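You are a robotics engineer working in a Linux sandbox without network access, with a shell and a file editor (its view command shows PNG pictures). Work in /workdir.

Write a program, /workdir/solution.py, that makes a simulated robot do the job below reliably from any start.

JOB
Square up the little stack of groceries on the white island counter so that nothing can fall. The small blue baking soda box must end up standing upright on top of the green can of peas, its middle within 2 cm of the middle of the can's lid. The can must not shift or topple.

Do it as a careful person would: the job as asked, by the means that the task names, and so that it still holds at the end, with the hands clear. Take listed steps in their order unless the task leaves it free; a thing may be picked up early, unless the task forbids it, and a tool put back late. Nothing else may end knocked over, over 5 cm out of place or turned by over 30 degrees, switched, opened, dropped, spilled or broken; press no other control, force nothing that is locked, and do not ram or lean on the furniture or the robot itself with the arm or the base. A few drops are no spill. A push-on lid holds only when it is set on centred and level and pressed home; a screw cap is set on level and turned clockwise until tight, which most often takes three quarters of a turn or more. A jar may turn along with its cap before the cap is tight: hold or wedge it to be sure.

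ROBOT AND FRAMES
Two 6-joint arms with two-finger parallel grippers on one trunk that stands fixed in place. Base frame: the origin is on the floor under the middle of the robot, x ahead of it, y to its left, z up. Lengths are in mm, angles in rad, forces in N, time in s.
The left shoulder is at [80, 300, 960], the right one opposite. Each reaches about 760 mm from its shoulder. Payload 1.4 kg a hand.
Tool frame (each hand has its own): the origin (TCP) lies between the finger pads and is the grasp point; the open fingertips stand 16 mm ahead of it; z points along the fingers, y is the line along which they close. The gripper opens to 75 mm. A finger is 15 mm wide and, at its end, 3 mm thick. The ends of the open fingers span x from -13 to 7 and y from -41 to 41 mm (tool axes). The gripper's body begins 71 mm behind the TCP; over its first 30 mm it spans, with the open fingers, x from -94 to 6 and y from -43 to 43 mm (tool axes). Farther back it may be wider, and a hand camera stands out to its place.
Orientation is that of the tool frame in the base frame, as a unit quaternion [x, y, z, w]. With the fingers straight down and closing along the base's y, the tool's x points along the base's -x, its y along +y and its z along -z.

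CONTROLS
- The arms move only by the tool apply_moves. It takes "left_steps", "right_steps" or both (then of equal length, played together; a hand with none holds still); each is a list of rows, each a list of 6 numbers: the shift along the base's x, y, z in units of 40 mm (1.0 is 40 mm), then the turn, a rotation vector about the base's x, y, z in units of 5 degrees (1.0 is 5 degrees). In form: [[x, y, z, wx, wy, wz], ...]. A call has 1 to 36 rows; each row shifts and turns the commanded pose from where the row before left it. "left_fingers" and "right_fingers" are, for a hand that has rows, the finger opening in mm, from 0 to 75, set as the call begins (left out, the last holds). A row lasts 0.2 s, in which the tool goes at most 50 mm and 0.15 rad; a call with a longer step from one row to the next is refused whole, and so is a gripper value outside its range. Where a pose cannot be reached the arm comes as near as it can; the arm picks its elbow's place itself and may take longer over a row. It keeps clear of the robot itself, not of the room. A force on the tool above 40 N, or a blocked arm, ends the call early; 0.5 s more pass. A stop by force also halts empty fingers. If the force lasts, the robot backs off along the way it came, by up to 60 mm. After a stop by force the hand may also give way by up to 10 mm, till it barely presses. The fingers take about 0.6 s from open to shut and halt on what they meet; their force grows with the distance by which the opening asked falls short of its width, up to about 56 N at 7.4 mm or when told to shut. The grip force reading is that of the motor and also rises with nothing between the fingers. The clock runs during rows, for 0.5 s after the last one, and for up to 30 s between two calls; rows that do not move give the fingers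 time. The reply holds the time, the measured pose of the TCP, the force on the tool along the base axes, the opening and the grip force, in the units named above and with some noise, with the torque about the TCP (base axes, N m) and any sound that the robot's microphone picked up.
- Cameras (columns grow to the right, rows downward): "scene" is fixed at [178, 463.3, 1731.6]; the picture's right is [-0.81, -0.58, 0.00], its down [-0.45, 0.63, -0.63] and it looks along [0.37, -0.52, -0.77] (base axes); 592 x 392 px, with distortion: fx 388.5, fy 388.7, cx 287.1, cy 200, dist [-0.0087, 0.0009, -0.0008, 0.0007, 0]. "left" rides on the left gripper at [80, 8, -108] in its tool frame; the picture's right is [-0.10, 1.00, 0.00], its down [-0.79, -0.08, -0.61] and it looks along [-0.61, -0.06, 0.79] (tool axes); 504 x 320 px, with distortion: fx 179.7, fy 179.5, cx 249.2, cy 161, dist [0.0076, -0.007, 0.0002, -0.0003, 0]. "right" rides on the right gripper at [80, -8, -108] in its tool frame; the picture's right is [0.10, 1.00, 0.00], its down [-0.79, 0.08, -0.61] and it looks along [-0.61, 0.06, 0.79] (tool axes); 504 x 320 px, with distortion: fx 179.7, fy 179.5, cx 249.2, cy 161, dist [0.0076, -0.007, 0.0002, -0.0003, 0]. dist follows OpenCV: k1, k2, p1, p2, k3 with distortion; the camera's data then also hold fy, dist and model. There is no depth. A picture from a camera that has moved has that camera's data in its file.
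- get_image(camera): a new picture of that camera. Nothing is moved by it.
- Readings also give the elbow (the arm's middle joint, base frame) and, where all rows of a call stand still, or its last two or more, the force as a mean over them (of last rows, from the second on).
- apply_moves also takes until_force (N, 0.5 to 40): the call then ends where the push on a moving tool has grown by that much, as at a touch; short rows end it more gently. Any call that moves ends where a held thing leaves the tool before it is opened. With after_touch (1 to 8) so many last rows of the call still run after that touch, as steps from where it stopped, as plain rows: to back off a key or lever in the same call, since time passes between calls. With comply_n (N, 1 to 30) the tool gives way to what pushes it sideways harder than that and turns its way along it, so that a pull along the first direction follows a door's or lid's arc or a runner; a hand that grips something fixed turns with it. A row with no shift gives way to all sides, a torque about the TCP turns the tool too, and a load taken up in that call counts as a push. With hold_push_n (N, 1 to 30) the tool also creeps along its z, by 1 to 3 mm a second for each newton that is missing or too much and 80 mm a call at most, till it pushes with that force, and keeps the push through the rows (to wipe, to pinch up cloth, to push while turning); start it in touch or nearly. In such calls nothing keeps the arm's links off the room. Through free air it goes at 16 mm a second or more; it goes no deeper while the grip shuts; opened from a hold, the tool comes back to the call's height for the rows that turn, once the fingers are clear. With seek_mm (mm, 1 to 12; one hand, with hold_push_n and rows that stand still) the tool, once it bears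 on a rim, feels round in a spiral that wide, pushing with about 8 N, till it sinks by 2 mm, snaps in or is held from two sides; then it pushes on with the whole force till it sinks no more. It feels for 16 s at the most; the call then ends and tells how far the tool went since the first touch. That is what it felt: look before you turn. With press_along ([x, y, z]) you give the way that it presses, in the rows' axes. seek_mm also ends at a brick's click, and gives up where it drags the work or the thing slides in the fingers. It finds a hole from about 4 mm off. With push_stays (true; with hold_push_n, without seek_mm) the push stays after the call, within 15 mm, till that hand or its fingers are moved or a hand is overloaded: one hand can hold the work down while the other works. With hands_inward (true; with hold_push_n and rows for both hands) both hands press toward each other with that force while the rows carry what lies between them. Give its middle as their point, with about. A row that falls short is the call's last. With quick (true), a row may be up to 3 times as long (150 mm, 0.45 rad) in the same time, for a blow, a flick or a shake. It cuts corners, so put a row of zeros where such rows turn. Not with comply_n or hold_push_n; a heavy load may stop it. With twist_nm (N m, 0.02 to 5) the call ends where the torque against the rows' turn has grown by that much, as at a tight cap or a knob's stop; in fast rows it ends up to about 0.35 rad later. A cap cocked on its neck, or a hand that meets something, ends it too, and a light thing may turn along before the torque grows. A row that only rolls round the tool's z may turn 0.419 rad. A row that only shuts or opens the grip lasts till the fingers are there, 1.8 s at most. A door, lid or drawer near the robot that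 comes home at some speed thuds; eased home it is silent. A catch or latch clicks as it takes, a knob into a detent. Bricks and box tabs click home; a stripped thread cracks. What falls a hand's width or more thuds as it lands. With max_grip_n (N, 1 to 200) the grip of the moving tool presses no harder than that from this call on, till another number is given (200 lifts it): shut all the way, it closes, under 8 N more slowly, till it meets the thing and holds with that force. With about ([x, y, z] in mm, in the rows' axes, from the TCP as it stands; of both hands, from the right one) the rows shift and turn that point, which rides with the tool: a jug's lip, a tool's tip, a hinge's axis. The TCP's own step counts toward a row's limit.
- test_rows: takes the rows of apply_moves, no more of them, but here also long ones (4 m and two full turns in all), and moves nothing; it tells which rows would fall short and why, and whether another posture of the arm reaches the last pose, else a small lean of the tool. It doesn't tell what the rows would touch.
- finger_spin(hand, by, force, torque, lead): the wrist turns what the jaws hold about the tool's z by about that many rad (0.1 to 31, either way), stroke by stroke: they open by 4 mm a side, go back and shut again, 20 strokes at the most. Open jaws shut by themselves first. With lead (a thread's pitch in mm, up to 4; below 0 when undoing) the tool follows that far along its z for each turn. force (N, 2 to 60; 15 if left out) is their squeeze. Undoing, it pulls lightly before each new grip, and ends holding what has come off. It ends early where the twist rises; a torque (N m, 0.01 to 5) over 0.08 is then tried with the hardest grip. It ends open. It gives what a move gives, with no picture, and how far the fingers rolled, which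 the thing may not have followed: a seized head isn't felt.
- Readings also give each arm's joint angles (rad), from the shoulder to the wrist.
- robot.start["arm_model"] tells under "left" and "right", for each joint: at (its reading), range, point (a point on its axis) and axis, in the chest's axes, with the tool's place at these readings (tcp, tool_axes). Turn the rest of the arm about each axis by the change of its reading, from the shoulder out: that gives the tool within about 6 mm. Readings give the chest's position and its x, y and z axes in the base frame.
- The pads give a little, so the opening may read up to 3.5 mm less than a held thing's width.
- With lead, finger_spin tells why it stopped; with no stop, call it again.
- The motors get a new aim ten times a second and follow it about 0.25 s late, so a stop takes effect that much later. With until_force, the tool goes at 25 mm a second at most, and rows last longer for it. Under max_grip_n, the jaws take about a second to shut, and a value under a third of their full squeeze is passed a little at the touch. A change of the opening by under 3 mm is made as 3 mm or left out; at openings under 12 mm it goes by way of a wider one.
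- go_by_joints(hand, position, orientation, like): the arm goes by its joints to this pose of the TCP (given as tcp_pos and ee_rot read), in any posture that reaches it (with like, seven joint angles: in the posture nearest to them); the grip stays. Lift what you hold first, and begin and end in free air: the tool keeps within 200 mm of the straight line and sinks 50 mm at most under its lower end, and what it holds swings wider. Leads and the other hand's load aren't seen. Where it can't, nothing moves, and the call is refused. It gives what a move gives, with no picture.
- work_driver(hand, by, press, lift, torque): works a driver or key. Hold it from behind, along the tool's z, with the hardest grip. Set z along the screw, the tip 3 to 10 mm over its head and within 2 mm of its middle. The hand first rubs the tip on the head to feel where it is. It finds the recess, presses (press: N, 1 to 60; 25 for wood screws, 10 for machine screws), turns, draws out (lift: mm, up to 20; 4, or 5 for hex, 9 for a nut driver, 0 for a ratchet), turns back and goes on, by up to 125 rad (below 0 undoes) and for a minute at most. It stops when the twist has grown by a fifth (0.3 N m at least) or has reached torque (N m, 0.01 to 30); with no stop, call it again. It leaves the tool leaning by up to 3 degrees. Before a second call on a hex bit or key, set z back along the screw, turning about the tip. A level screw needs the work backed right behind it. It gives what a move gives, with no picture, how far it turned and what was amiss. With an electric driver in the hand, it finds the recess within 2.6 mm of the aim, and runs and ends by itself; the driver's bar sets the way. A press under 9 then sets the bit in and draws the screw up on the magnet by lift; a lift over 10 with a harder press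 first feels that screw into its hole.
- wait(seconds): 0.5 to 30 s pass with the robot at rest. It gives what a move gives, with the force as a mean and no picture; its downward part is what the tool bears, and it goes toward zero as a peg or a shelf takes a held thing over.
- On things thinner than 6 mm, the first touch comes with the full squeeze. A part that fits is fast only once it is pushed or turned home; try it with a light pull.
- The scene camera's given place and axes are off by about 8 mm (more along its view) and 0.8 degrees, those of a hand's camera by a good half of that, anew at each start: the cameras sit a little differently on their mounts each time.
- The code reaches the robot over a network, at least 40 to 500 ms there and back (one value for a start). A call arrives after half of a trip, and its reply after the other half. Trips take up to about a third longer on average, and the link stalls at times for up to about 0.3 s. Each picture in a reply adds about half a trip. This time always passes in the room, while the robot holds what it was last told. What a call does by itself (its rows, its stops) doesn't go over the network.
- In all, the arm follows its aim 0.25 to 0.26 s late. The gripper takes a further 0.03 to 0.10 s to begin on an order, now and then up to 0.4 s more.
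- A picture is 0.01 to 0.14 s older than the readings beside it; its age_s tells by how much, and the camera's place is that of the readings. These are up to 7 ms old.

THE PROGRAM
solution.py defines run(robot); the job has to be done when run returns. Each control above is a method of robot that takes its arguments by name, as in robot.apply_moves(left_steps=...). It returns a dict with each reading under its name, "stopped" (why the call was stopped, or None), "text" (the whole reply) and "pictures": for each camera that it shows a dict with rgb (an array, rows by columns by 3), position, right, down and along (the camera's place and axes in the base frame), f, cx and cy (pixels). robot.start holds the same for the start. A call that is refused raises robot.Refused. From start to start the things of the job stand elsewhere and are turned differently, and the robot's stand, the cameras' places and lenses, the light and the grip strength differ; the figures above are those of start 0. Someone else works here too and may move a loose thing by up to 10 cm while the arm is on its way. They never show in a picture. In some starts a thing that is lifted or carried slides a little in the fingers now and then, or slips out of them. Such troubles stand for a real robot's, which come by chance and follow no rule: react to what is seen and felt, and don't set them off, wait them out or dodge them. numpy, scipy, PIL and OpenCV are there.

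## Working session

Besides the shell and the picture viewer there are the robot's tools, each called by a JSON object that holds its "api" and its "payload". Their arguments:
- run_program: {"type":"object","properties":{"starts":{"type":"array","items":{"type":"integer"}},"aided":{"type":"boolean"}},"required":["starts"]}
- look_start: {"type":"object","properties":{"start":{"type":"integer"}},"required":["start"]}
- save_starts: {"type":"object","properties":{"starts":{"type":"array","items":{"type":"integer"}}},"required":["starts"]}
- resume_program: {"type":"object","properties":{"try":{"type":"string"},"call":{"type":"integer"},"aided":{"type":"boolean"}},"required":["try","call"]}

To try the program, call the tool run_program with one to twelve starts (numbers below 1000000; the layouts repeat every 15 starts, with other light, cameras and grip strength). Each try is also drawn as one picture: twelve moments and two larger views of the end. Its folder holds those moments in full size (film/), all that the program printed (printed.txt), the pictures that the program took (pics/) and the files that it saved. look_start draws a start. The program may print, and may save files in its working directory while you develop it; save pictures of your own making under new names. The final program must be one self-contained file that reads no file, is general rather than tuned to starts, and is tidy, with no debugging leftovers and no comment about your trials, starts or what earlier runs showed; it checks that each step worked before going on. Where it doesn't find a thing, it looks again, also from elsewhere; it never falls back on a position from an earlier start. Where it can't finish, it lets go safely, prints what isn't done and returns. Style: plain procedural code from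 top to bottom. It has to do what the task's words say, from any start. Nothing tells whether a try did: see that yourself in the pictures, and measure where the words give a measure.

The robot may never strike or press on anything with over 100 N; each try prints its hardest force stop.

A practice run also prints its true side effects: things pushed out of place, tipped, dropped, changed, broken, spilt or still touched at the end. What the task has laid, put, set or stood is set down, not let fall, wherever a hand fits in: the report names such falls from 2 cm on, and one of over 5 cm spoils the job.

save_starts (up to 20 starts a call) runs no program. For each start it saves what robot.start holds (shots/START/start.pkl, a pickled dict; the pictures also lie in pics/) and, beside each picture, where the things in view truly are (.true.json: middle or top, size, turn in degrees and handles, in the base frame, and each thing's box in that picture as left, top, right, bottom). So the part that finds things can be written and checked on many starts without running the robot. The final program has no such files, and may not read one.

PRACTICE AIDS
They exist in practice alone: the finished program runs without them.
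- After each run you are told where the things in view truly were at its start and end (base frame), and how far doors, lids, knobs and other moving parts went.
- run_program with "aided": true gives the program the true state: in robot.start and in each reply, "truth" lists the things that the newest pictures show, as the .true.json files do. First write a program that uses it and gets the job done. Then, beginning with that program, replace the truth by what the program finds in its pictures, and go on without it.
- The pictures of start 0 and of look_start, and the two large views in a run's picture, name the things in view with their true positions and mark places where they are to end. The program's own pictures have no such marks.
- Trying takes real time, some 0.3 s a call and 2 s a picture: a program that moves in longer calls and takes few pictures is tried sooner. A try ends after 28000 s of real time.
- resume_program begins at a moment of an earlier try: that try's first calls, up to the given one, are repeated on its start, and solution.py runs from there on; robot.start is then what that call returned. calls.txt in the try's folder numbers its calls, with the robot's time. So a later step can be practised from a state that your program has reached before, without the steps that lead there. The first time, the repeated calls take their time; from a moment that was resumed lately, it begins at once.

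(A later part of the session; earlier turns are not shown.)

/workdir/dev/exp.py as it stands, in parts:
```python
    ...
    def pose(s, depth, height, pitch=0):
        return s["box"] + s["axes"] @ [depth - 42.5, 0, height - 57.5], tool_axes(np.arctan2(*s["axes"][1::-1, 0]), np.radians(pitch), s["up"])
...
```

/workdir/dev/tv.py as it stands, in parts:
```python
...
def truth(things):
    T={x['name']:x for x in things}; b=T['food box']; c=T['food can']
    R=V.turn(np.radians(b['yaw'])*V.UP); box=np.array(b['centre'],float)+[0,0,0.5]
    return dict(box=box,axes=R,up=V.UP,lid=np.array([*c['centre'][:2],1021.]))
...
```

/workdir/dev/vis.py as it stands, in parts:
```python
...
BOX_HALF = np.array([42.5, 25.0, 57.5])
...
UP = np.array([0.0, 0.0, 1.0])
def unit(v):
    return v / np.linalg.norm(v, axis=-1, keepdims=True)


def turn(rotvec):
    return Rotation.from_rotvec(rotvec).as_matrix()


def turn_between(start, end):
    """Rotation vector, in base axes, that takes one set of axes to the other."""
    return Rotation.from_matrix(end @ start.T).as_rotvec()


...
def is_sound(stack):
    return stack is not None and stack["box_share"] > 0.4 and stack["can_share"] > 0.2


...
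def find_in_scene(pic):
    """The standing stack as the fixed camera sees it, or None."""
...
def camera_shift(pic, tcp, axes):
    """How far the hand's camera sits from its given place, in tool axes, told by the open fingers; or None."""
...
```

```bash
cd /workdir; cat > dev/ctl.py <<'E'


# The arm, mm.
SHOULDER = np.array([60.0, 300.0, 960.0])     # of the left arm: on its upright axis
WRIST_IN_TOOL = np.array([-43.5, 0.0, -166.5])
WRIST_LINK = 73.8
PLANNED_STRETCH = 505.0    # shoulder to wrist, with room left for corrections
FULL_STRETCH = 513.0
FINGERTIP = 16.0
OPEN = 75.0
FREE_ROWS = 222            # lower rows of a hand's picture show the gripper's body

GRIP_FORCE = 50.0
CLEARANCE = 7.0            # between box and lid while the box is carried
CENTRED = 9.0              # the box is left alone when it is this near the lid's middle


class Setback(Exception):
    """A step did not work out as it should."""


def new_arm(robot, hand):
    """What is known of an arm: its read pose (pos, axes), its commanded pose (aim, aim_axes) and its camera."""
    arm = {"robot": robot, "hand": hand, "side": 1 if hand == "left" else -1}
    take_reading(arm, robot.start)
    arm["aim"], arm["aim_axes"] = arm["pos"], arm["axes"]
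    shift = camera_shift(robot.start["pictures"][hand], arm["pos"], arm["axes"])
    arm["camera_shift"] = np.zeros(3) if shift is None else shift
    return arm


def take_reading(arm, reply):
    hand = arm["hand"]
    arm["pos"] = np.array(reply[hand + "_tcp_pos"], float)
    arm["axes"] = Rotation.from_quat(reply[hand + "_ee_rot"]).as_matrix()
    arm["width"] = reply[hand + "_width"]
    arm["reply"] = reply  # dbg


def stretch(arm, pos, axes):
    """Distance from shoulder to wrist that a tool pose needs; infinite if the wrist cannot bend that far aside."""
    wrist = pos + axes @ WRIST_IN_TOOL - SHOULDER * [1, arm["side"], 1]
    radius = np.linalg.norm(wrist[:2])
    link = np.array([axes[:2, 2] @ wrist[:2] / radius, axes[2, 2]])
    if np.linalg.norm(link) < 0.12:
        return np.inf
    return np.linalg.norm([radius - 20.0, wrist[2]] - WRIST_LINK * unit(link))


def move(arm, pos, axes, pace=25.0, fingers=None, rest=1, **options):
    """Shift the commanded pose along a straight line, by at most pace mm a row."""
    shift, rotation = pos - arm["aim"], turn_between(arm["aim_axes"], axes)
    count = int(np.ceil(max(1.0, np.linalg.norm(shift) / pace, np.linalg.norm(rotation) / (0.005 * pace))))
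    count = min(count, 36 - rest)
    row = [*(shift / 40 / count), *(np.degrees(rotation) / 5 / count)]
    options[arm["hand"] + "_steps"] = [row] * count + [[0.0] * 6] * rest
    if fingers is not None:
        options[arm["hand"] + "_fingers"] = fingers
    reply = arm["robot"].apply_moves(**options)
    take_reading(arm, reply)
    arm["aim"], arm["aim_axes"] = pos, axes
    note_move(arm)  # dbg
    if reply["stopped"]:
        arm["aim"], arm["aim_axes"] = arm["pos"], arm["axes"]
        raise Setback("a move was stopped: %s" % reply["stopped"])


def set_fingers(arm, opening, rest=1, **options):
    move(arm, arm["aim"], arm["aim_axes"], fingers=opening, rest=rest, **options)


def steer(arm, pos, axes, limit=15.0):
    """Add to the command what the readings lack of this pose; the soft joints leave the tool short of its aim."""
    shift = np.clip(pos - arm["pos"], -limit, limit)
    aim, aim_axes = arm["aim"] + shift, turn(turn_between(arm["axes"], axes)) @ arm["aim_axes"]
    if stretch(arm, aim, aim_axes) > FULL_STRETCH:
        note("  steer out of reach", stretch(arm, aim, aim_axes))  # dbg
        return False
    move(arm, aim, aim_axes, pace=8.0)
    return True


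def settle(arm, pos, axes, tolerance):
    """Steer until the tool is within the tolerance, given along its own axes, of this pose."""
    for _ in range(5):
        near = (np.abs((pos - arm["pos"]) @ axes) <= tolerance).all()
        if (near and np.linalg.norm(turn_between(arm["axes"], axes)) < 0.03) or not steer(arm, pos, axes):
            break


def hand_picture(arm):
    reply = arm["robot"].get_image(camera=arm["hand"])
    pic = dict(reply["pictures"][arm["hand"]], free_rows=FREE_ROWS)
    pic["position"] = np.asarray(pic["position"]) + arm["axes"] @ arm["camera_shift"]
    note_picture(arm, pic, reply)  # dbg
    return pic


def look(arm, finder, *hints):
    """The stack as this finder gets it from the hand's camera."""
    for _ in range(2):
        stack = finder(hand_picture(arm), *hints)
        note_stack(arm, stack)  # dbg
        if is_sound(stack):
            return stack
    raise Setback("the stack was not seen clearly")


def off_centre(stack):
    """Level vector from the middle of the box to the axis of the can."""
    d = stack["lid"] - stack["box"]
    return d - (d @ stack["up"]) * stack["up"]


def level_tool(frame):
    """Tool axes with the fingers along the frame's x, closing along its y, and the camera underneath."""
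    return frame[:, ::-1] * [-1, 1, 1]


def grip_pose(stack, grip):
    """Tool pose that holds the box by its near end, and the sideways shift with which the open fingers go in.

    With a skew the fingers come at an angle to the box and turn it into line as they close.
    """
    skew, depth, height = grip
    frame = stack["axes"] @ turn(skew * UP)
    outer = BOX_HALF[0] * np.sin(abs(skew)) + BOX_HALF[1] * np.cos(skew)
    inner = (BOX_HALF[0] - depth - FINGERTIP) * np.tan(abs(skew)) - BOX_HALF[1] / np.cos(skew)
    pos = stack["box"] + frame @ [depth - BOX_HALF[0], 0, height - BOX_HALF[2]]
    return pos, level_tool(frame), frame[:, 1] * np.sign(skew) * (outer + inner) / 2, OPEN - (outer - inner)


def choose_grip(arm, stack):
    """The straightest, deepest grip within the arm's reach as (cost, grip), or (inf, None)."""
    options = [(np.inf, None)]
    for grip in itertools.product(np.radians(np.arange(-32, 33, 2)), (40, 34, 28, 22, 17, 13), (38, 28)):
        pos, axes, aside, room = grip_pose(stack, grip)
        cost = abs(np.degrees(grip[0])) / 2.5 + (40 - grip[1]) / 6 + (38 - grip[2]) / 10
        stations = (pos + aside, pos + CLEARANCE * UP, pos + CLEARANCE * UP + off_centre(stack))
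        if room > 9 and all(stretch(arm, p, axes) < PLANNED_STRETCH for p in stations):
            options.append((cost, grip))
    return min(options, key=lambda option: option[0])


def reachable_grip(arm, stack):
    grip = choose_grip(arm, stack)[1]
    note("  grip", grip and (round(np.degrees(grip[0])), *grip[1:]))  # dbg
    if grip is None:
        raise Setback("the box is out of reach")
    return grip


def choose_arm(arms, stack):
    """The arm with the best grip, and the stack with the box's long axis pointing away from that arm."""
    ends = [dict(stack, axes=stack["axes"] * [way, way, 1]) for way in (1, -1)]
    options = [(arm, end) for arm in arms for end in ends
               if end["axes"][:2, 0] @ unit(end["box"] - SHOULDER * [1, arm["side"], 1])[:2] > 0]
    return min(options, key=lambda option: choose_grip(*option)[0])


def viewpoint(arm, stack):
    """A pose well short of the box's end from which the hand's camera sees the whole stack."""
    direction = stack["box"] - SHOULDER * [1, arm["side"], 1]
    easy = np.arctan2(direction[1], direction[0])
    yaw = np.arctan2(stack["axes"][1, 0], stack["axes"][0, 0])
    frame = turn((easy + np.clip(yaw - easy, -0.6, 0.6)) * UP)
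    return stack["box"] + frame @ [-190, 0, 15], level_tool(frame @ turn([0, 0.26, 0]))


def stand_off(stack, grip, gap):
    """Tool pose on the way in, with this gap between the TCP and the box's end."""
    pos, axes, aside, _ = grip_pose(stack, grip)
    return pos + aside - (grip[1] + gap) * axes[:, 2], axes


def approach(arm, stack):
    """Bring the open fingers round the box's end, looking at every stage."""
    for gap in (75, 35):
        grip = reachable_grip(arm, stack)
        pos, axes = stand_off(stack, grip, gap)
        move(arm, pos, axes, pace=20.0)
        settle(arm, pos, axes, (8, 8, 8) if gap > 50 else (5, 2, 5))
        stack = look(arm, find_from_hand, stack)
    grip = reachable_grip(arm, stack)
    pos, axes = stand_off(stack, grip, 30)
    settle(arm, pos, axes, (5, 2, 8))
    pos, axes = stand_off(stack, grip, -grip[1])
    move(arm, arm["aim"] + (pos - arm["pos"]) @ axes[:, 2] * axes[:, 2], arm["aim_axes"], pace=8.0)
    stack = look(arm, follow, stack, False)
    settle(arm, *stand_off(stack, grip, -grip[1]), (5, 1.5, 3))
    return stack, grip


def close_on_box(arm, stack, grip):
    """Shut the fingers on the box, drawing it into line if the grip is skew."""
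    pos, axes, aside, room = grip_pose(stack, grip)
    move(arm, arm["aim"] - aside / 2, arm["aim_axes"], pace=2.0, fingers=min(OPEN, OPEN - room + 8))
    move(arm, arm["aim"] - aside / 2, arm["aim_axes"], pace=2.0, fingers=0, rest=6, max_grip_n=GRIP_FORCE)
    check_hold(arm)
    ahead = unit(arm["axes"][:, 2] - (arm["axes"][:, 2] @ stack["up"]) * stack["up"])
    left = np.cross(stack["up"], ahead)
    guess = dict(stack, axes=np.column_stack([ahead, left, stack["up"]]),
                 box=stack["box"] + (arm["pos"] - stack["box"]) @ left * left)
    return look(arm, follow, guess, False)


def check_hold(arm):
    if abs(arm["width"] - 2 * BOX_HALF[1]) > 6:
        raise Setback("the box is not in the fingers")


def look_at_held(arm, stack, pos, axes):
    """Look again at a box that has moved with the tool since the tool was at this pose."""
    rotation = arm["axes"] @ axes.T
    guess = dict(stack, box=arm["pos"] + rotation @ (stack["box"] - pos), axes=rotation @ stack["axes"])
    return look(arm, follow, guess, True)


def landing(arm, stack):
    """Tool pose at which the held box stands flat on the middle of the lid."""
    rotation = turn(np.cross(stack["axes"][:, 2], stack["up"]))
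    middle = stack["lid"] + BOX_HALF[2] * stack["up"]
    return middle + rotation @ (arm["pos"] - stack["box"]), rotation @ arm["axes"]


def carry(arm, stack):
    """Lift the box just clear, keeping it level, and bring it over the middle of the lid."""
    pos, axes = arm["pos"], arm["axes"]
    for _ in range(20):
        if arm["pos"][2] > pos[2] + 0.7 * CLEARANCE or not steer(arm, pos + (CLEARANCE + 3) * UP, axes):
            break
        check_hold(arm)
    for _ in range(6):
        stack = look_at_held(arm, stack, pos, axes)
        pos, axes = arm["pos"], arm["axes"]
        goal, goal_axes = landing(arm, stack)
        if np.linalg.norm((goal - pos)[:2]) < 3.5 or not steer(arm, goal + CLEARANCE * UP, goal_axes, 22.0):
            break
        check_hold(arm)
    return goal, goal_axes


def set_down(arm, pos, axes):
    """Hand the box's weight back to the can: the command returns slowly to the pose at which the box stands."""
    move(arm, pos, axes, pace=4.0)


def let_go(arm):
    set_fingers(arm, 2 * BOX_HALF[1] + 6)
    set_fingers(arm, OPEN)


def back_out(arm, distance):
    back = unit(arm["axes"][:, 2] * [1, 1, 0])
    move(arm, arm["aim"] - distance * back, arm["aim_axes"], pace=10.0)


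def run(robot):
    arms = [new_arm(robot, "left"), new_arm(robot, "right")]
    stack = find_in_scene(robot.start["pictures"]["scene"])
    arm, stack = choose_arm(arms, stack)
    move(arm, arm["aim"] + 90 * UP, arm["aim_axes"])
    move(arm, *viewpoint(arm, stack))
    stack = look(arm, find_from_hand, stack)
    stack, grip = approach(arm, stack)
    stack = close_on_box(arm, stack, grip)
    pos, axes = carry(arm, stack)
    set_down(arm, pos, axes)
    let_go(arm)
    back_out(arm, grip[1] + 70)
    stack = look(arm, find_from_hand, stack)
    print("off", np.linalg.norm(off_centre(stack)))
E
cat > dev/dbg.py <<'E'


import pickle, sys
np.set_printoptions(precision=1, suppress=True, linewidth=220)
LOG = []
def note(*a):
    with open("notes.txt", "a") as f:
        print(*a, file=f)
def true_line(r):
    return " ".join(f"{np.array(x['centre']).astype(int)} {x['yaw']:.0f} t{x['tilt']}" for x in sorted(r.get('truth') or [], key=lambda x: x['name']) if 'food' in x['name'])
def note_move(arm):
    r = arm["reply"]; h = arm["hand"]
    who = [sys._getframe(k).f_code.co_name for k in (2, 3)]
    note(f"{who[1][:8]}/{who[0][:8]} {r['t']:.1f}", arm["pos"], 'lag', (arm["aim"] - arm["pos"]) @ arm["axes"], np.degrees(turn_between(arm["axes"], arm["aim_axes"]) @ arm["axes"]),
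         'S%.0f' % stretch(arm, arm["aim"], arm["aim_axes"]), 'Fz', r[h + '_force'][2], 'w', r[h + '_width'], r[h + '_grip_force'], r['stopped'] or '', r.get('sound') or '', true_line(r))
    if r['stopped'] or 'short' in r['text'] or 'ound' in r['text']: note('   TEXT', r['text'][:500])
def note_picture(arm, pic, r):
    LOG.append(dict(cam=arm["hand"], pic=pic, truth=r.get('truth'), pos=arm["pos"], axes=arm["axes"], w=arm["width"]))
def note_stack(arm, s):
    LOG[-1]["stack"] = s
    LOG[-1]["who"] = sys._getframe(2).f_code.co_name
    with open("log.pkl", "ab") as f:
        pickle.dump(LOG[-1], f)
    if s is None: return note('  look None')
    note('  look', 'lid', s["lid"], 'box in tool', (s["box"] - arm["pos"]) @ arm["axes"], 'rot', np.degrees(turn_between(arm["axes"], level_tool(s["axes"])) @ arm["axes"]), 'up', np.degrees(s["up"][:2]),
         'off', off_centre(s) @ s["axes"][:, :2], 'gap %.1f' % ((s["box"] - s["lid"]) @ s["up"] - 57.5), 'tilt', np.degrees(s["axes"].T @ s["up"])[:2], '%.2f %.2f' % (s["box_share"], s["can_share"]))
E
sed -i 's/shown)$/shown)  # dbg/' dev/vis.py; grep -n "dbg" dev/vis.py
cat > dev/build.py <<'E'
import sys
src=open('/workdir/dev/vis.py').read()+open('/workdir/dev/ctl.py').read()
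if len(sys.argv)>1 and sys.argv[1]=='final':
    src=''.join(l for l in src.splitlines(True) if not l.rstrip().endswith('# dbg'))
else:
    src+=open('/workdir/dev/dbg.py').read()
open('/workdir/solution.py','w').write(src)
E
python dev/build.py; cat > dev/tp.py <<'E'
import sys,json,pickle,numpy as np,time
sys.path.insert(0,'/workdir'); sys.path.insert(0,'/workdir/dev')
import solution as S, tv
arms=[dict(hand='left',side=1),dict(hand='right',side=-1)]
for k in range(15):
    t=tv.truth(json.load(open(f'shots/{k}/pics/000_scene.true.json'))['things'])
    t0=time.time(); arm,s=S.choose_arm(arms,t); c,g=S.choose_grip(arm,s)
    if g is None: print(k,'none'); continue
    p0=np.array([397.5,300*arm['side'],975]); R0=np.diag([-1.,1,-1])
    way=[(p0,R0),S.viewpoint(arm,s),S.stand_off(s,g,75),S.stand_off(s,g,-g[1])]
    worst=[max(S.stretch(arm,a[0]+f*(b[0]-a[0]),S.turn(f*S.turn_between(a[1],b[1]))@a[1]) for f in np.linspace(0,1,20)) for a,b in zip(way,way[1:])]
    print(k,arm['hand'],round(c,1),round(np.degrees(g[0])),g[1:],np.round(worst),way[1][0].round(),'%.1fs'%(time.time()-t0))
E
python dev/tp.py
```

```text
287:    stack["dbg"] = (edges, used, agree > 0.5, project(pic, model(stack)), shown)  # dbg
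0 left 0.0 0 (40, 38) [442. 369. 470.] [ 539.   96. 1094.] 0.2s
1 left 5.4 6 (22, 38) [476. 476. 504.] [ 594.   57. 1094.] 0.1s
2 left 0.0 0 (40, 38) [442. 423. 465.] [ 555.  170. 1094.] 0.2s
3 right 0.0 0 (40, 38) [442. 359. 461.] [ 512.  -63. 1094.] 0.2s
4 left 0.0 0 (40, 38) [442. 331. 423.] [ 489.  106. 1094.] 0.1s
5 left 0.0 0 (40, 38) [442. 447. 500.] [ 452.  -68. 1094.] 0.1s
6 right 0.0 0 (40, 38) [442. 407. 499.] [ 576. -103. 1094.] 0.1s
7 right 1.0 0 (40, 28) [442. 394. 500.] [ 537.  -16. 1094.] 0.1s
8 left 0.8 2 (40, 38) [442. 405. 500.] [ 571.   85. 1094.] 0.1s
9 left 0.0 0 (40, 38) [442. 378. 483.] [ 531.   47. 1094.] 0.1s
10 left 7.4 16 (40, 28) [460. 460. 491.] [ 596.  123. 1094.] 0.1s
11 left 14.9 26 (13, 38) [480. 480. 503.] [ 634.  163. 1094.] 0.1s
12 left 0.0 0 (40, 38) [442. 346. 424.] [ 510.  153. 1094.] 0.1s
13 left 7.4 16 (40, 28) [447. 447. 488.] [ 573.  113. 1094.] 0.1s
14 right 0.0 0 (40, 38) [442. 390. 469.] [ 556. -139. 1094.] 0.1s
```

{"api": "run_program", "payload": {"starts": [0], "aided": true}}

```text
start 0: the program crashed; ended at 29 s after 24 calls; force stops 0; side effects: food box c1 is still touched; picture: runs/007_start0/film.png
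truly, at the start (base frame, mm): food box middle [700.0, -5.0, 1078.0], turned -32.0 degrees; food can middle [707.0, 16.0, 965.0], turned -122.0 degrees; odds drawer middle [708.0, -446.0, 765.0], slid to 0.0 (shut 0.0, open 316.0); cookie mold drawer middle [708.0, 531.0, 765.0], slid to 0.0 (shut 0.0, open 316.0); napkin drawer middle [707.0, 40.0, 765.0], slid to 0.0 (shut 0.0, open 316.0)
truly, at the end (base frame, mm): food box middle [699.0, -7.0, 1079.0], turned -33.0 degrees; food can middle [707.0, 16.0, 965.0], turned -122.0 degrees; batter jug middle [883.0, 50.0, 973.0], turned -150.0 degrees; napkin drawer middle [707.0, 40.0, 765.0], slid to 0.0 (shut 0.0, open 316.0); waffle iron lid middle [987.0, -150.0, 1002.0], turned to -0.0 degrees (shut 0.0, open 102.0); waffle iron middle [987.0, -150.0, 947.0], turned -90.0 degrees; odds drawer middle [708.0, -446.0, 765.0], slid to 0.0 (shut 0.0, open 316.0); nutcracker lever middle [994.0, 220.0, 1114.0], turned to -0.0 degrees (shut 0.0, open 55.0); nutcracker middle [982.0, 220.0, 960.0], turned -90.0 degrees; kernel cup middle [870.0, -350.0, 948.0], turned -90.0 degrees; walnut middle [1102.0, 41.0, 930.0], turned -60.0 degrees; walnut middle [1102.0, 88.0, 930.0], turned -90.0 degrees
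truly, parts that move: odds drawer slides from 0 (shut) to 316 (open) mm: 0 at the start, 0 to 0 on the way, 0 at the end; cookie mold drawer slides from 0 (shut) to 316 (open) mm: 0 at the start, 0 to 0 on the way, 0 at the end; napkin drawer slides from 0 (shut) to 316 (open) mm: 0 at the start, 0 to 0 on the way, 0 at the end; nutcracker lever turns from 0 (shut) to 55 (open) degrees: -0 at the start, -0 to -0 on the way, -0 at the end; waffle iron switch turns from 0 (shut) to 44 (open) degrees: -0 at the start, -0 to -0 on the way, -0 at the end; waffle iron lid turns from 0 (shut) to 102 (open) degrees: -0 at the start, -0 to -0 on the way, -0 at the end
Traceback (most recent call last):
  File "solution.py", line 656, in run
    pos, axes = carry(arm, stack)
                ~~~~~^^^^^^^^^^^^
  File "solution.py", line 619, in carry
    if arm["pos"][2] > pos[2] + 0.7 * CLEARANCE or not steer(arm, pos + (CLEARANCE + 3) * UP, axes):
                                                       ~~~~~^^^^^^^^^^^^^^^^^^^^^^^^^^^^^^^^^^^^^^^
  File "solution.py", line 468, in steer
    move(arm, aim, aim_axes, pace=8.0)
    ~~~~^^^^^^^^^^^^^^^^^^^^^^^^^^^^^^
  File "solution.py", line 454, in move
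    raise Setback("a move was stopped: %s" % reply["stopped"])
<run_path>.Setback: a move was stopped: stopped in row 2 (left hand): the arm was blocked; the commanded pose is now the measured one
```

```bash
cd /workdir; cat $(ls -d runs/*_start0 | tail -1)/notes.txt | cut -c1-230
```

```text
<module>/run 2.2 [396.9 298.9 971.1] lag [-0.6  0.9 -4.2] [-0.  -0.7 -0.1] S442 Fz -1.6 w 75.0 0.1   [ 700   -5 1078] -32 t0 [707  16 965] -122 t0
<module>/run 5.4 [ 560.5  109.4 1097.6] lag [ 5.3 -1.7  2.4] [ 0.3  0.5 -0. ] S384 Fz 1.4 w 75.0 0.0   [ 700   -5 1078] -32 t0 [707  16 965] -122 t0
  look lid [ 705.3    6.7 1028.4] box in tool [-35.3 -20.  180.9] rot [  1.7 -15.5  -1.8] up [0.2 2.2] off [-8.2 23.9] gap -0.0 tilt [0. 0.] 0.82 0.88
  grip (0, 40, 38)
run/approach 7.4 [ 603.8   57.  1072.5] lag [ 7.6 -0.6  0.9] [-0.1  0.6 -0.6] S371 Fz 2.3 w 75.0 0.0   [ 700   -5 1078] -32 t0 [707  16 965] -122 t0
  look lid [ 702.4    9.7 1028.5] box in tool [-10.7   2.5 114.2] rot [-2.6  0.9 -0.4] up [0.3 1.9] off [-6.9 22. ] gap -0.1 tilt [ 0. -0.] 0.88 0.96
  grip (0, 40, 38)
run/approach 9.1 [ 631.1   35.5 1071.1] lag [ 5.1 -0.9  1.8] [-0.2  0.7 -0.2] S401 Fz 0.6 w 75.0 0.1   [ 700   -5 1078] -32 t0 [707  16 965] -122 t0
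settle/steer 10.1 [ 631.9   32.8 1065.7] lag [ 4.6 -0.2  1.7] [-0.4  0.5 -0.3] S403 Fz -1.0 w 75.0 0.0   [ 700   -5 1078] -32 t0 [707  16 965] -122 t0
  look lid [ 703.    11.1 1028.8] box in tool [-20.6   3.2  77.9] rot [-1.1 -0.6 -0. ] up [-0.   2.1] off [-7.9 21.3] gap 0.0 tilt [ 0. -0.] 0.77 0.89
  grip (0, 40, 38)
run/approach 13.4 [ 695.7   -7.3 1070.1] lag [ 7.5 -2.6  1.9] [-0.3  0.7 -0.2] S473 Fz -0.6 w 75.0 0.1   [ 700   -5 1078] -32 t0 [707  16 965] -122 t0
  look lid [ 704.1   12.7 1028.8] box in tool [-17.    0.5   1.1] rot [-0.4 -0.2 -0.3] up [0.3 2.3] off [-6.4 22.4] gap -0.1 tilt [0. 0.] 0.66 0.93
run/close_on 14.8 [ 695.7   -7.4 1070.2] lag [ 7.6 -2.5  1.9] [-0.3  0.7 -0.2] S473 Fz -0.6 w 57.9 0.0   [ 700   -5 1078] -32 t0 [707  16 965] -122 t0
run/close_on 17.1 [ 696.7   -7.2 1070.3] lag [ 7.7 -3.3  1.2] [ 0.   0.7 -0.2] S473 Fz 0.4 w 49.9 49.5   [ 699   -6 1079] -33 t0 [707  16 966] -122 t0
  look lid [ 704.    12.9 1029.1] box in tool [-17.5   0.3  -0.4] rot [-1.4 -0.7 -0.4] up [-0.   2.8] off [-5.8 22.3] gap 0.2 tilt [ 0. -0.] 0.78 0.93
carry/steer 18.5 [ 697.1   -7.5 1071.4] lag [-1.2 -3.5  0.8] [-0.  -0.2 -0. ] S476 Fz -0.8 w 49.9 50.2   [ 700   -6 1079] -33 t1 [707  16 965] -122 t0
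carry/steer 19.6 [ 697.    -7.6 1071.9] lag [-9.6 -3.6  0.3] [ 0.  -1.2 -0.2] S477 Fz -3.2 w 49.9 49.8   [ 700   -6 1079] -33 t1 [707  16 965] -122 t0
carry/steer 20.8 [ 697.    -7.4 1072.5] lag [-17.4  -3.9  -0.1] [ 0.1 -2.4 -0.3] S477 Fz -2.7 w 49.9 50.0   [ 700   -6 1079] -33 t1 [707  16 965] -122 t0
carry/steer 21.8 [ 697.1   -7.1 1073.2] lag [-24.5  -4.5  -0.4] [ 0.4 -3.5 -0. ] S477 Fz -1.1 w 49.9 49.5   [ 700   -6 1079] -32 t1 [707  16 965] -122 t0
carry/steer 22.7 [ 697.1   -7.  1073.6] lag [-31.2  -5.2  -0.6] [ 0.6 -4.4  0.2] S477 Fz -1.3 w 49.9 49.9   [ 700   -6 1079] -32 t1 [707  16 965] -122 t0
carry/steer 23.7 [ 697.1   -7.  1073.7] lag [-37.7  -5.8  -0.8] [ 0.8 -5.3  0.5] S478 Fz -1.8 w 49.9 50.2   [ 700   -6 1079] -33 t1 [707  16 965] -122 t0
carry/steer 24.6 [ 696.8   -6.9 1073.9] lag [-44.1  -6.4  -0.6] [ 0.8 -6.2  0.7] S478 Fz -3.1 w 49.9 49.5   [ 700   -6 1079] -33 t1 [707  16 965] -122 t0
carry/steer 25.6 [ 696.6   -7.4 1074.2] lag [-50.2  -6.5  -0.8] [ 0.9 -7.2  1.1] S479 Fz -3.9 w 49.9 49.9   [ 700   -6 1079] -33 t1 [707  16 965] -122 t0
carry/steer 26.6 [ 696.6   -7.3 1074.4] lag [-56.1  -6.5  -0.8] [ 0.9 -8.2  1.5] S480 Fz -5.5 w 49.9 49.9   [ 700   -6 1079] -33 t2 [707  16 965] -122 t0
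carry/steer 27.5 [ 696.7   -7.4 1074.8] lag [-61.6  -6.5  -0.9] [ 1.  -9.2  1.8] S480 Fz -4.9 w 49.9 49.6   [ 700   -7 1080] -33 t2 [707  16 965] -122 t0
carry/steer 29.0 [ 696.9   -6.8 1072. ] lag [-69.9  -7.1  -1.3] [  0.9 -10.6   2. ] S480 Fz -0.3 w 49.9 50.2 stopped in row 2 (left hand): the arm was blocked; the commanded pose is now the measured one  [ 699   -7 1079] -33 t1 [7
   TEXT t: 29.0
left_tcp_pos: [696.9, -6.8, 1072.0]
left_ee_rot: [0.201, 0.681, -0.223, 0.668]
left_force: [0.2, 0.4, -0.3]
left_wrist_torque: [-0.05, -0.2, -0.02]
left_width: 49.9
left_grip_force: 50.2
left_joint angles: [0.398, 0.85, 0.0, 1.025, -0.295, 1.361, 0.035]
left_elbow: [261.0, 214.9, 1134.1]
right_tcp_pos: [397.6, -301.2, 884.0]
right_ee_rot: [0.0, 1.0, 0.004, 0.001]
right_force: [0.5, 0.3, -0.4]
right_wrist_torque: [0.0, 0.01, -0.02]
right_width: 75.0
right_grip_force: 0.0
right_joint angle
```

```bash
cd /workdir; cat runs/007_start0/calls.txt | sed -n 8,16p; cat > solution.py <<'E'
import numpy as np
from scipy.spatial.transform import Rotation as R
np.set_printoptions(precision=1, suppress=True, linewidth=220)
def show(tag,r):
    print(tag,r['t'],r['left_tcp_pos'],'pitch %.1f'%np.degrees(np.arcsin(R.from_quat(r['left_ee_rot']).as_matrix()[2,2])),r['left_force'],r['left_wrist_torque'],r['left_joint angles'],r['left_width'],(r['stopped'] or '')[:50],
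      " ".join(f"{np.array(x['centre']).astype(int)} {x['yaw']:.0f} t{x['tilt']}" for x in sorted(r.get('truth') or [], key=lambda x: x['name']) if 'food' in x['name']))
def run(robot):
    show('s',robot.start)
    y=R.from_quat(robot.start['left_ee_rot']).as_matrix()[:,1]
    row=[0,0,20/40,*(-y*2.8/5)]
    r=robot.apply_moves(left_steps=[row]*5); show('lift',r)
    for k in range(3):
        r=robot.wait(seconds=2); show('wait',r)
    r=robot.apply_moves(left_steps=[[0.05,0.08,0,0,0,0]]*5); show('shift',r)
    r=robot.apply_moves(left_steps=[[0]*6]*5); show('still',r)
    r=robot.apply_moves(left_steps=[[0,0,0.5,0,0,0]]*2); show('up',r)
    r=robot.wait(seconds=2); show('wait',r)
E
```

```text
8 10.1 s get_image
9 13.4 s apply_moves
10 13.4 s get_image
11 14.8 s apply_moves
12 17.1 s apply_moves
13 17.2 s get_image
14 18.5 s apply_moves
15 19.6 s apply_moves
16 20.8 s apply_moves
```

{"api": "resume_program", "payload": {"try": "007_start0", "call": 12, "aided": true}}

```text
start 0: the program ran to its end; ended at 33 s after 8 calls; force stops 0; side effects: food box c1 is still touched; picture: runs/008_start0/film.png
truly, at the start (base frame, mm): food box middle [700.0, -5.0, 1078.0], turned -32.0 degrees; food can middle [707.0, 16.0, 965.0], turned -122.0 degrees; odds drawer middle [708.0, -446.0, 765.0], slid to 0.0 (shut 0.0, open 316.0); cookie mold drawer middle [708.0, 531.0, 765.0], slid to 0.0 (shut 0.0, open 316.0); napkin drawer middle [707.0, 40.0, 765.0], slid to 0.0 (shut 0.0, open 316.0)
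truly, at the end (base frame, mm): food box middle [714.0, 0.0, 1156.0], turned -32.0 degrees; food can middle [707.0, 16.0, 965.0], turned -122.0 degrees; batter jug middle [883.0, 50.0, 973.0], turned -150.0 degrees; waffle iron lid middle [987.0, -150.0, 1002.0], turned to -0.0 degrees (shut 0.0, open 102.0); nutcracker lever middle [994.0, 220.0, 1114.0], turned to -0.0 degrees (shut 0.0, open 55.0); odds drawer middle [708.0, -446.0, 765.0], slid to 0.0 (shut 0.0, open 316.0); waffle iron middle [987.0, -150.0, 947.0], turned -90.0 degrees; napkin drawer middle [707.0, 40.0, 765.0], slid to 0.0 (shut 0.0, open 316.0); nutcracker middle [982.0, 220.0, 960.0], turned -90.0 degrees; kernel cup middle [870.0, -350.0, 948.0], turned -90.0 degrees; walnut middle [1102.0, 41.0, 930.0], turned -60.0 degrees; walnut middle [1102.0, 88.0, 930.0], turned -90.0 degrees
truly, parts that move: odds drawer slides from 0 (shut) to 316 (open) mm: 0 at the start, 0 to 0 on the way, 0 at the end; cookie mold drawer slides from 0 (shut) to 316 (open) mm: 0 at the start, 0 to 0 on the way, 0 at the end; napkin drawer slides from 0 (shut) to 316 (open) mm: 0 at the start, 0 to 0 on the way, 0 at the end; nutcracker lever turns from 0 (shut) to 55 (open) degrees: -0 at the start, -0 to -0 on the way, -0 at the end; waffle iron lid turns from 0 (shut) to 102 (open) degrees: -0 at the start, -0 to -0 on the way, -0 at the end
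s 17.1 [696.6, -7.5, 1070.5] pitch 0.9 [-4.5, 3.0, 0.8] [-0.04, -0.04, -0.03] [0.398, 0.846, 0.0, 1.059, -0.353, 1.361, 0.035] 49.9  [ 699   -6 1079] -33 t0 [707  16 966] -122 t0
lift 18.7 [701.4, -9.6, 1092.0] pitch 3.7 [-8.4, 2.8, -6.2] [0.02, -0.07, -0.02] [0.398, 0.864, 0.0, 0.99, -0.347, 1.368, 0.08] 49.9  [ 704   -8 1096] -32 t3 [707  16 965] -122 t0
wait 21.2 [701.4, -9.7, 1092.1] pitch 3.7 [-7.0, 2.3, -5.7] [0.05, 0.04, -0.04] [0.398, 0.864, 0.0, 0.99, -0.347, 1.368, 0.08] 49.9  [ 704   -8 1097] -32 t3 [707  16 965] -122 t0
wait 23.8 [701.4, -9.8, 1092.4] pitch 3.6 [-6.2, 3.1, -5.7] [0.07, -0.01, 0.01] [0.398, 0.864, 0.0, 0.988, -0.347, 1.368, 0.08] 49.9  [ 704   -9 1097] -32 t3 [707  16 965] -122 t0
wait 26.3 [701.4, -10.0, 1092.7] pitch 3.7 [-5.9, 2.4, -6.3] [0.01, 0.0, -0.02] [0.398, 0.864, 0.0, 0.988, -0.347, 1.368, 0.08] 49.9  [ 704   -9 1097] -32 t3 [707  16 965] -122 t0
shift 27.9 [709.4, 2.4, 1104.4] pitch 5.1 [-13.4, 4.8, -7.7] [-0.03, -0.14, 0.02] [0.374, 0.874, 0.0, 0.948, -0.344, 1.349, 0.084] 49.9  [ 711    1 1109] -32 t4 [707  16 965] -122 t0
still 29.4 [709.5, 2.4, 1104.6] pitch 5.1 [-9.6, 2.4, -6.9] [-0.04, -0.12, 0.01] [0.374, 0.874, 0.0, 0.948, -0.344, 1.349, 0.084] 49.9  [ 711    1 1109] -32 t4 [707  16 965] -122 t0
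up 30.4 [711.7, 1.0, 1151.2] pitch 5.8 [-18.6, 8.5, -9.7] [-0.01, -0.17, 0.03] [0.374, 0.92, 0.0, 0.691, -0.145, 1.349, 0.086] 49.9  [ 713    0 1157] -32 t5 [707  16 965] -122 t0
wait 32.9 [712.2, 1.5, 1151.0] pitch 5.8 [-7.8, 2.5, -6.7] [-0.04, -0.12, -0.01] [0.374, 0.922, 0.0, 0.686, -0.14, 1.349, 0.086] 49.9  [ 714    0 1156] -32 t5 [707  16 965] -122 t0
```

```bash
cd /workdir; python - <<'E'
s=open('solution.py').read()
s=s[:s.index('def run')]+'''def run(robot):
    y=R.from_quat(robot.start['left_ee_rot']).as_matrix()[:,1]
    r=robot.apply_moves(left_steps=[[0,0,7/40,0,0,0]]); show('neutral',r)
    for k in range(7):
        r=robot.apply_moves(left_steps=[[*(y*4/40),0,0,0]]*2+[[0]*6]); show('slide %d'%(8*k+8),r)
'''
open('solution.py','w').write(s)
E
```

```text
(no output)
```

{"api": "resume_program", "payload": {"try": "007_start0", "call": 12, "aided": true}}

```text
start 0: the program ran to its end; ended at 26 s after 8 calls; force stops 0; side effects: food box c1 is still touched; picture: runs/009_start0/film.png
truly, at the start (base frame, mm): food box middle [700.0, -5.0, 1078.0], turned -32.0 degrees; food can middle [707.0, 16.0, 965.0], turned -122.0 degrees; odds drawer middle [708.0, -446.0, 765.0], slid to 0.0 (shut 0.0, open 316.0); cookie mold drawer middle [708.0, 531.0, 765.0], slid to 0.0 (shut 0.0, open 316.0); napkin drawer middle [707.0, 40.0, 765.0], slid to 0.0 (shut 0.0, open 316.0)
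truly, at the end (base frame, mm): food box middle [723.0, 22.0, 1079.0], turned -35.0 degrees; food can middle [707.0, 16.0, 965.0], turned -122.0 degrees; batter jug middle [883.0, 50.0, 973.0], turned -150.0 degrees; waffle iron switch middle [855.0, -180.0, 937.0], turned to -0.0 degrees (shut 0.0, open 44.0); napkin drawer middle [707.0, 40.0, 765.0], slid to 0.0 (shut 0.0, open 316.0); waffle iron lid middle [987.0, -150.0, 1002.0], turned to -0.0 degrees (shut 0.0, open 102.0); waffle iron middle [987.0, -150.0, 947.0], turned -90.0 degrees; nutcracker lever middle [994.0, 220.0, 1114.0], turned to -0.0 degrees (shut 0.0, open 55.0); nutcracker middle [982.0, 220.0, 960.0], turned -90.0 degrees; odds drawer middle [708.0, -446.0, 765.0], slid to 0.0 (shut 0.0, open 316.0); walnut middle [1102.0, 41.0, 930.0], turned -60.0 degrees; walnut middle [1102.0, 88.0, 930.0], turned -90.0 degrees; kernel cup middle [870.0, -350.0, 948.0], turned -90.0 degrees; orange half middle [950.0, 365.0, 928.0], turned -90.0 degrees; small tumbler middle [850.0, 420.0, 955.0], turned -90.0 degrees; walnut middle [1150.0, 41.0, 930.0], turned 0.0 degrees
truly, parts that move: odds drawer slides from 0 (shut) to 316 (open) mm: 0 at the start, 0 to 0 on the way, 0 at the end; cookie mold drawer slides from 0 (shut) to 316 (open) mm: 0 at the start, 0 to 0 on the way, 0 at the end; napkin drawer slides from 0 (shut) to 316 (open) mm: 0 at the start, 0 to 0 on the way, 0 at the end; waffle iron lid turns from 0 (shut) to 102 (open) degrees: -0 at the start, -0 to -0 on the way, -0 at the end; nutcracker lever turns from 0 (shut) to 55 (open) degrees: -0 at the start, -0 to -0 on the way, -0 at the end; waffle iron switch turns from 0 (shut) to 44 (open) degrees: -0 at the start, -0 to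 -0 on the way, -0 at the end
neutral 18.0 [697.0, -7.7, 1070.8] pitch 0.2 [-14.6, 7.4, -3.3] [-0.03, -0.25, 0.02] [0.4, 0.852, 0.0, 1.038, -0.321, 1.361, 0.033] 49.9  [ 700   -6 1079] -33 t1 [707  16 966] -122 t0
slide 8 19.1 [698.5, -4.3, 1071.0] pitch 0.1 [-8.4, 2.3, -1.6] [-0.08, -0.15, 0.07] [0.393, 0.85, 0.0, 1.038, -0.321, 1.358, 0.031] 49.9  [ 700   -6 1079] -33 t1 [707  16 966] -122 t0
slide 16 20.3 [699.9, -2.9, 1071.0] pitch 0.1 [-9.3, 2.4, -2.4] [-0.03, -0.2, 0.06] [0.386, 0.859, 0.0, 1.025, -0.314, 1.333, 0.031] 49.9  [ 701   -6 1079] -34 t1 [707  16 966] -122 t0
slide 24 21.4 [702.7, -0.7, 1071.0] pitch 0.0 [-9.2, 1.8, -1.9] [-0.07, -0.21, 0.03] [0.375, 0.873, 0.0, 0.997, -0.298, 1.309, 0.031] 49.9  [ 704   -4 1079] -35 t1 [707  16 965] -122 t0
slide 32 22.6 [706.1, 3.2, 1070.9] pitch 0.1 [-9.0, 2.5, -1.7] [-0.05, -0.19, -0.02] [0.365, 0.883, 0.0, 0.979, -0.293, 1.29, 0.031] 49.9  [ 707    0 1079] -35 t1 [707  16 965] -122 t0
slide 40 23.7 [713.4, 13.3, 1070.7] pitch 0.4 [-7.7, 1.2, -2.9] [-0.08, -0.24, -0.05] [0.344, 0.899, 0.0, 0.956, -0.29, 1.276, 0.031] 49.9  [ 714   10 1079] -35 t1 [707  16 965] -122 t0
slide 48 24.9 [717.0, 18.8, 1070.6] pitch 0.3 [-8.4, 0.5, -1.4] [-0.08, -0.23, -0.01] [0.332, 0.909, 0.0, 0.937, -0.281, 1.264, 0.033] 49.9  [ 718   15 1079] -35 t1 [707  16 965] -122 t0
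slide 56 26.1 [721.5, 25.1, 1070.7] pitch 0.2 [-8.9, 2.2, -2.5] [-0.07, -0.19, 0.0] [0.319, 0.923, 0.0, 0.908, -0.265, 1.251, 0.035] 49.9  [ 723   22 1079] -35 t1 [707  16 965] -122 t0
```

```bash
cd /workdir; cat > dev/stiff.py <<'E'
import pickle,numpy as np,sys
sys.path.insert(0,'dev'); from vis import *
np.set_printoptions(precision=3,suppress=True,linewidth=200)
m=pickle.load(open('shots/0/start.pkl','rb'))['arm_model']['left']
def fk(q):
    R,o=np.eye(3),np.zeros(3);P=[];A=[]
    for at,p,a,x in zip(m['at'],m['point'],m['axis'],q):
        p=R@p+o;a=R@a;P.append(p);A.append(a);S=turn(a*(x-at));R=S@R;o=S@(o-p)+p
    return R@m['tcp']+o+[0,0,960],R@np.array(m['tool_axes']).T,np.array(P)+[0,0,960],np.array(A)
q0=np.array([0.398,0.846,0.0,1.059,-0.353,1.361,0.035])
p0,R0,_,_=fk(q0); print(p0,R0)
aim=p0+R0@[7.7,-3.3,1.2]; aimR=turn(R0@np.radians([0,0.7,-0.2]))@R0
aim=aim+[0,0,100]; aimR=turn(-R0[:,1]*np.radians(14))@aimR
for d,q in (([0,0,0],[0.398,0.864,0.0,0.988,-0.347,1.368,0.08]),([10,16,0],[0.374,0.874,0.0,0.948,-0.344,1.349,0.084]),([10,16,40],[0.374,0.922,0.0,0.686,-0.14,1.349,0.086])):
    q=np.array(q)
    f=least_squares(lambda x:np.r_[fk(x)[0]-aim-d,300*turn_between(fk(x)[1],aimR)],q)
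    p,R,P,A=fk(q); lever=np.cross(A,p-P)[:,2]/1000
    print('dq',f.x-q,'lever',lever,'dq/lever',(f.x-q)/np.where(abs(lever)>0.02,lever,np.inf), 'sag',aim+d-p)
E
python dev/stiff.py
```

```text
[ 696.747   -7.    1071.754] [[-0.003  0.571  0.821]
 [-0.036  0.82  -0.571]
 [-0.999 -0.031  0.018]]
dq [ 0.007 -0.035 -0.    -0.039 -0.114  0.013  0.005] lever [-0.    -0.691 -0.    -0.491 -0.239  0.002  0.003] dq/lever [ 0.     0.051 -0.     0.08   0.48   0.     0.   ] sag [-5.648 -0.812 71.384]
dq [-0.003 -0.026  0.    -0.033 -0.105 -0.001  0.01 ] lever [-0.    -0.693 -0.    -0.491 -0.238  0.004  0.003] dq/lever [-0.     0.038  0.     0.067  0.44  -0.     0.   ] sag [-3.4    3.389 59.44 ]
dq [-0.003 -0.033 -0.    -0.006 -0.115 -0.001  0.008] lever [-0.    -0.696 -0.    -0.486 -0.239  0.004  0.003] dq/lever [-0.     0.047 -0.     0.013  0.481 -0.     0.   ] sag [-6.097  4.54  53.317]
```

```bash
cd /workdir; python - <<'E'
s=open('dev/ctl.py').read()
s=s.replace('''GRIP_FORCE = 50.0
CLEARANCE = 7.0            # between box and lid while the box is carried
CENTRED = 9.0              # the box is left alone when it is this near the lid's middle
''','''JOINT_STIFFNESS = np.array([80e3, 80e3, 80e3, 80e3, 10e3, 10e3, 10e3])    # N mm / rad

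GRIP_FORCE = 40.0          # N
SUPPORT = 3.2              # N, the share of the box's weight that the hand bears while it shifts the box
CENTRED = 8.0              # mm, the box is left alone when it is this near the lid's middle
''')
s=s.replace('''    arm["width"] = reply[hand + "_width"]
''','''    arm["width"] = reply[hand + "_width"]
    arm["angles"] = reply[hand + "_joint angles"]
''')
s=s.replace('''def move(arm, pos''','''def sag(arm, point):
    """Shift and turn by which the tool gives way, through its soft joints, to 1 N hanging at this point."""
    start = arm["robot"].start
    model = start["arm_model"][arm["hand"]]
    rotation, origin = np.array(start["chest axes"], float).T, np.array(start["chest position"], float)
    shift, rotvec = np.zeros(3), np.zeros(3)
    for pivot, axis, at, angle, stiffness in zip(model["point"], model["axis"], model["at"], arm["angles"], JOINT_STIFFNESS):
        pivot, axis = origin + rotation @ pivot, rotation @ axis
        give = -np.cross(axis, point - pivot)[2] / stiffness
        shift += give * np.cross(axis, arm["pos"] - pivot)
        rotvec += give * axis
        step = turn(axis * (angle - at))
        rotation, origin = step @ rotation, pivot + step @ (origin - pivot)
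    return shift, rotvec


def move(arm, pos''')
s=s.replace('''        cost = abs(np.degrees(grip[0])) / 2.5 + (40 - grip[1]) / 6 + (38 - grip[2]) / 10
        stations = (pos + aside, pos + CLEARANCE * UP, pos + CLEARANCE * UP + off_centre(stack))
''','''        cost = abs(np.degrees(grip[0])) / 4 + (40 - grip[1]) / 6 + (38 - grip[2]) / 10 + (25 - room) / 3
        stations = (pos, pos + aside, pos + off_centre(stack))
''')
a=s.index('def landing'); b=s.index('def let_go')
s=s[:a]+'''def centre_box(arm, stack):
    """Bear most of the box's weight, so that it cannot drag the can along, and ease it to the middle of the lid."""
    pos, axes = arm["pos"], arm["axes"]
    height, level = pos[2], axes
    shift, rotvec = sag(arm, stack["box"])
    move(arm, pos - SUPPORT * shift, turn(-SUPPORT * rotvec) @ axes, pace=8.0)
    for _ in range(6):
        check_hold(arm)
        if arm["pos"][2] > height + 15:
            raise Setback("the box slid in the fingers")
        stack = look_at_held(arm, stack, pos, axes)
        pos, axes = arm["pos"], arm["axes"]
        aim = arm["aim"] + off_centre(stack)
        if np.linalg.norm(off_centre(stack)) < 3 or stretch(arm, aim, arm["aim_axes"]) > FULL_STRETCH:
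            break
        move(arm, aim, arm["aim_axes"], pace=4.0)
    move(arm, np.append(arm["pos"][:2], height), level, pace=6.0)
    return stack


'''+s[b:]
s=s.replace('''    pos, axes = carry(arm, stack)
    set_down(arm, pos, axes)
''','''    stack = centre_box(arm, stack)
''')
open('dev/ctl.py','w').write(s)
E
python dev/build.py; python dev/tp.py
```

```text
0 left 0.0 0 (40, 38) [442. 369. 470.] [ 539.   96. 1094.] 0.1s
1 left 5.3 2 (13, 38) [476. 476. 505.] [ 594.   57. 1094.] 0.0s
2 left 0.0 0 (40, 38) [442. 423. 465.] [ 555.  170. 1094.] 0.1s
3 right 0.0 0 (40, 38) [442. 359. 461.] [ 512.  -63. 1094.] 0.1s
4 left 0.0 0 (40, 38) [442. 331. 423.] [ 489.  106. 1094.] 0.1s
5 left 0.0 0 (40, 38) [442. 447. 500.] [ 452.  -68. 1094.] 0.1s
6 right 0.0 0 (40, 38) [442. 407. 499.] [ 576. -103. 1094.] 0.1s
7 right 0.0 0 (40, 38) [442. 394. 503.] [ 537.  -16. 1094.] 0.1s
8 left 0.0 0 (40, 38) [442. 405. 501.] [ 571.   85. 1094.] 0.1s
9 left 0.0 0 (40, 38) [442. 378. 483.] [ 531.   47. 1094.] 0.1s
10 left 7.7 10 (22, 38) [460. 460. 492.] [ 596.  123. 1094.] 0.0s
11 left 15.1 26 (13, 38) [480. 480. 503.] [ 634.  163. 1094.] 0.0s
12 left 0.0 0 (40, 38) [442. 346. 424.] [ 510.  153. 1094.] 0.1s
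13 left 8.2 10 (17, 38) [447. 447. 491.] [ 573.  113. 1094.] 0.0s
14 right 0.0 0 (40, 38) [442. 390. 469.] [ 556. -139. 1094.] 0.1s
```

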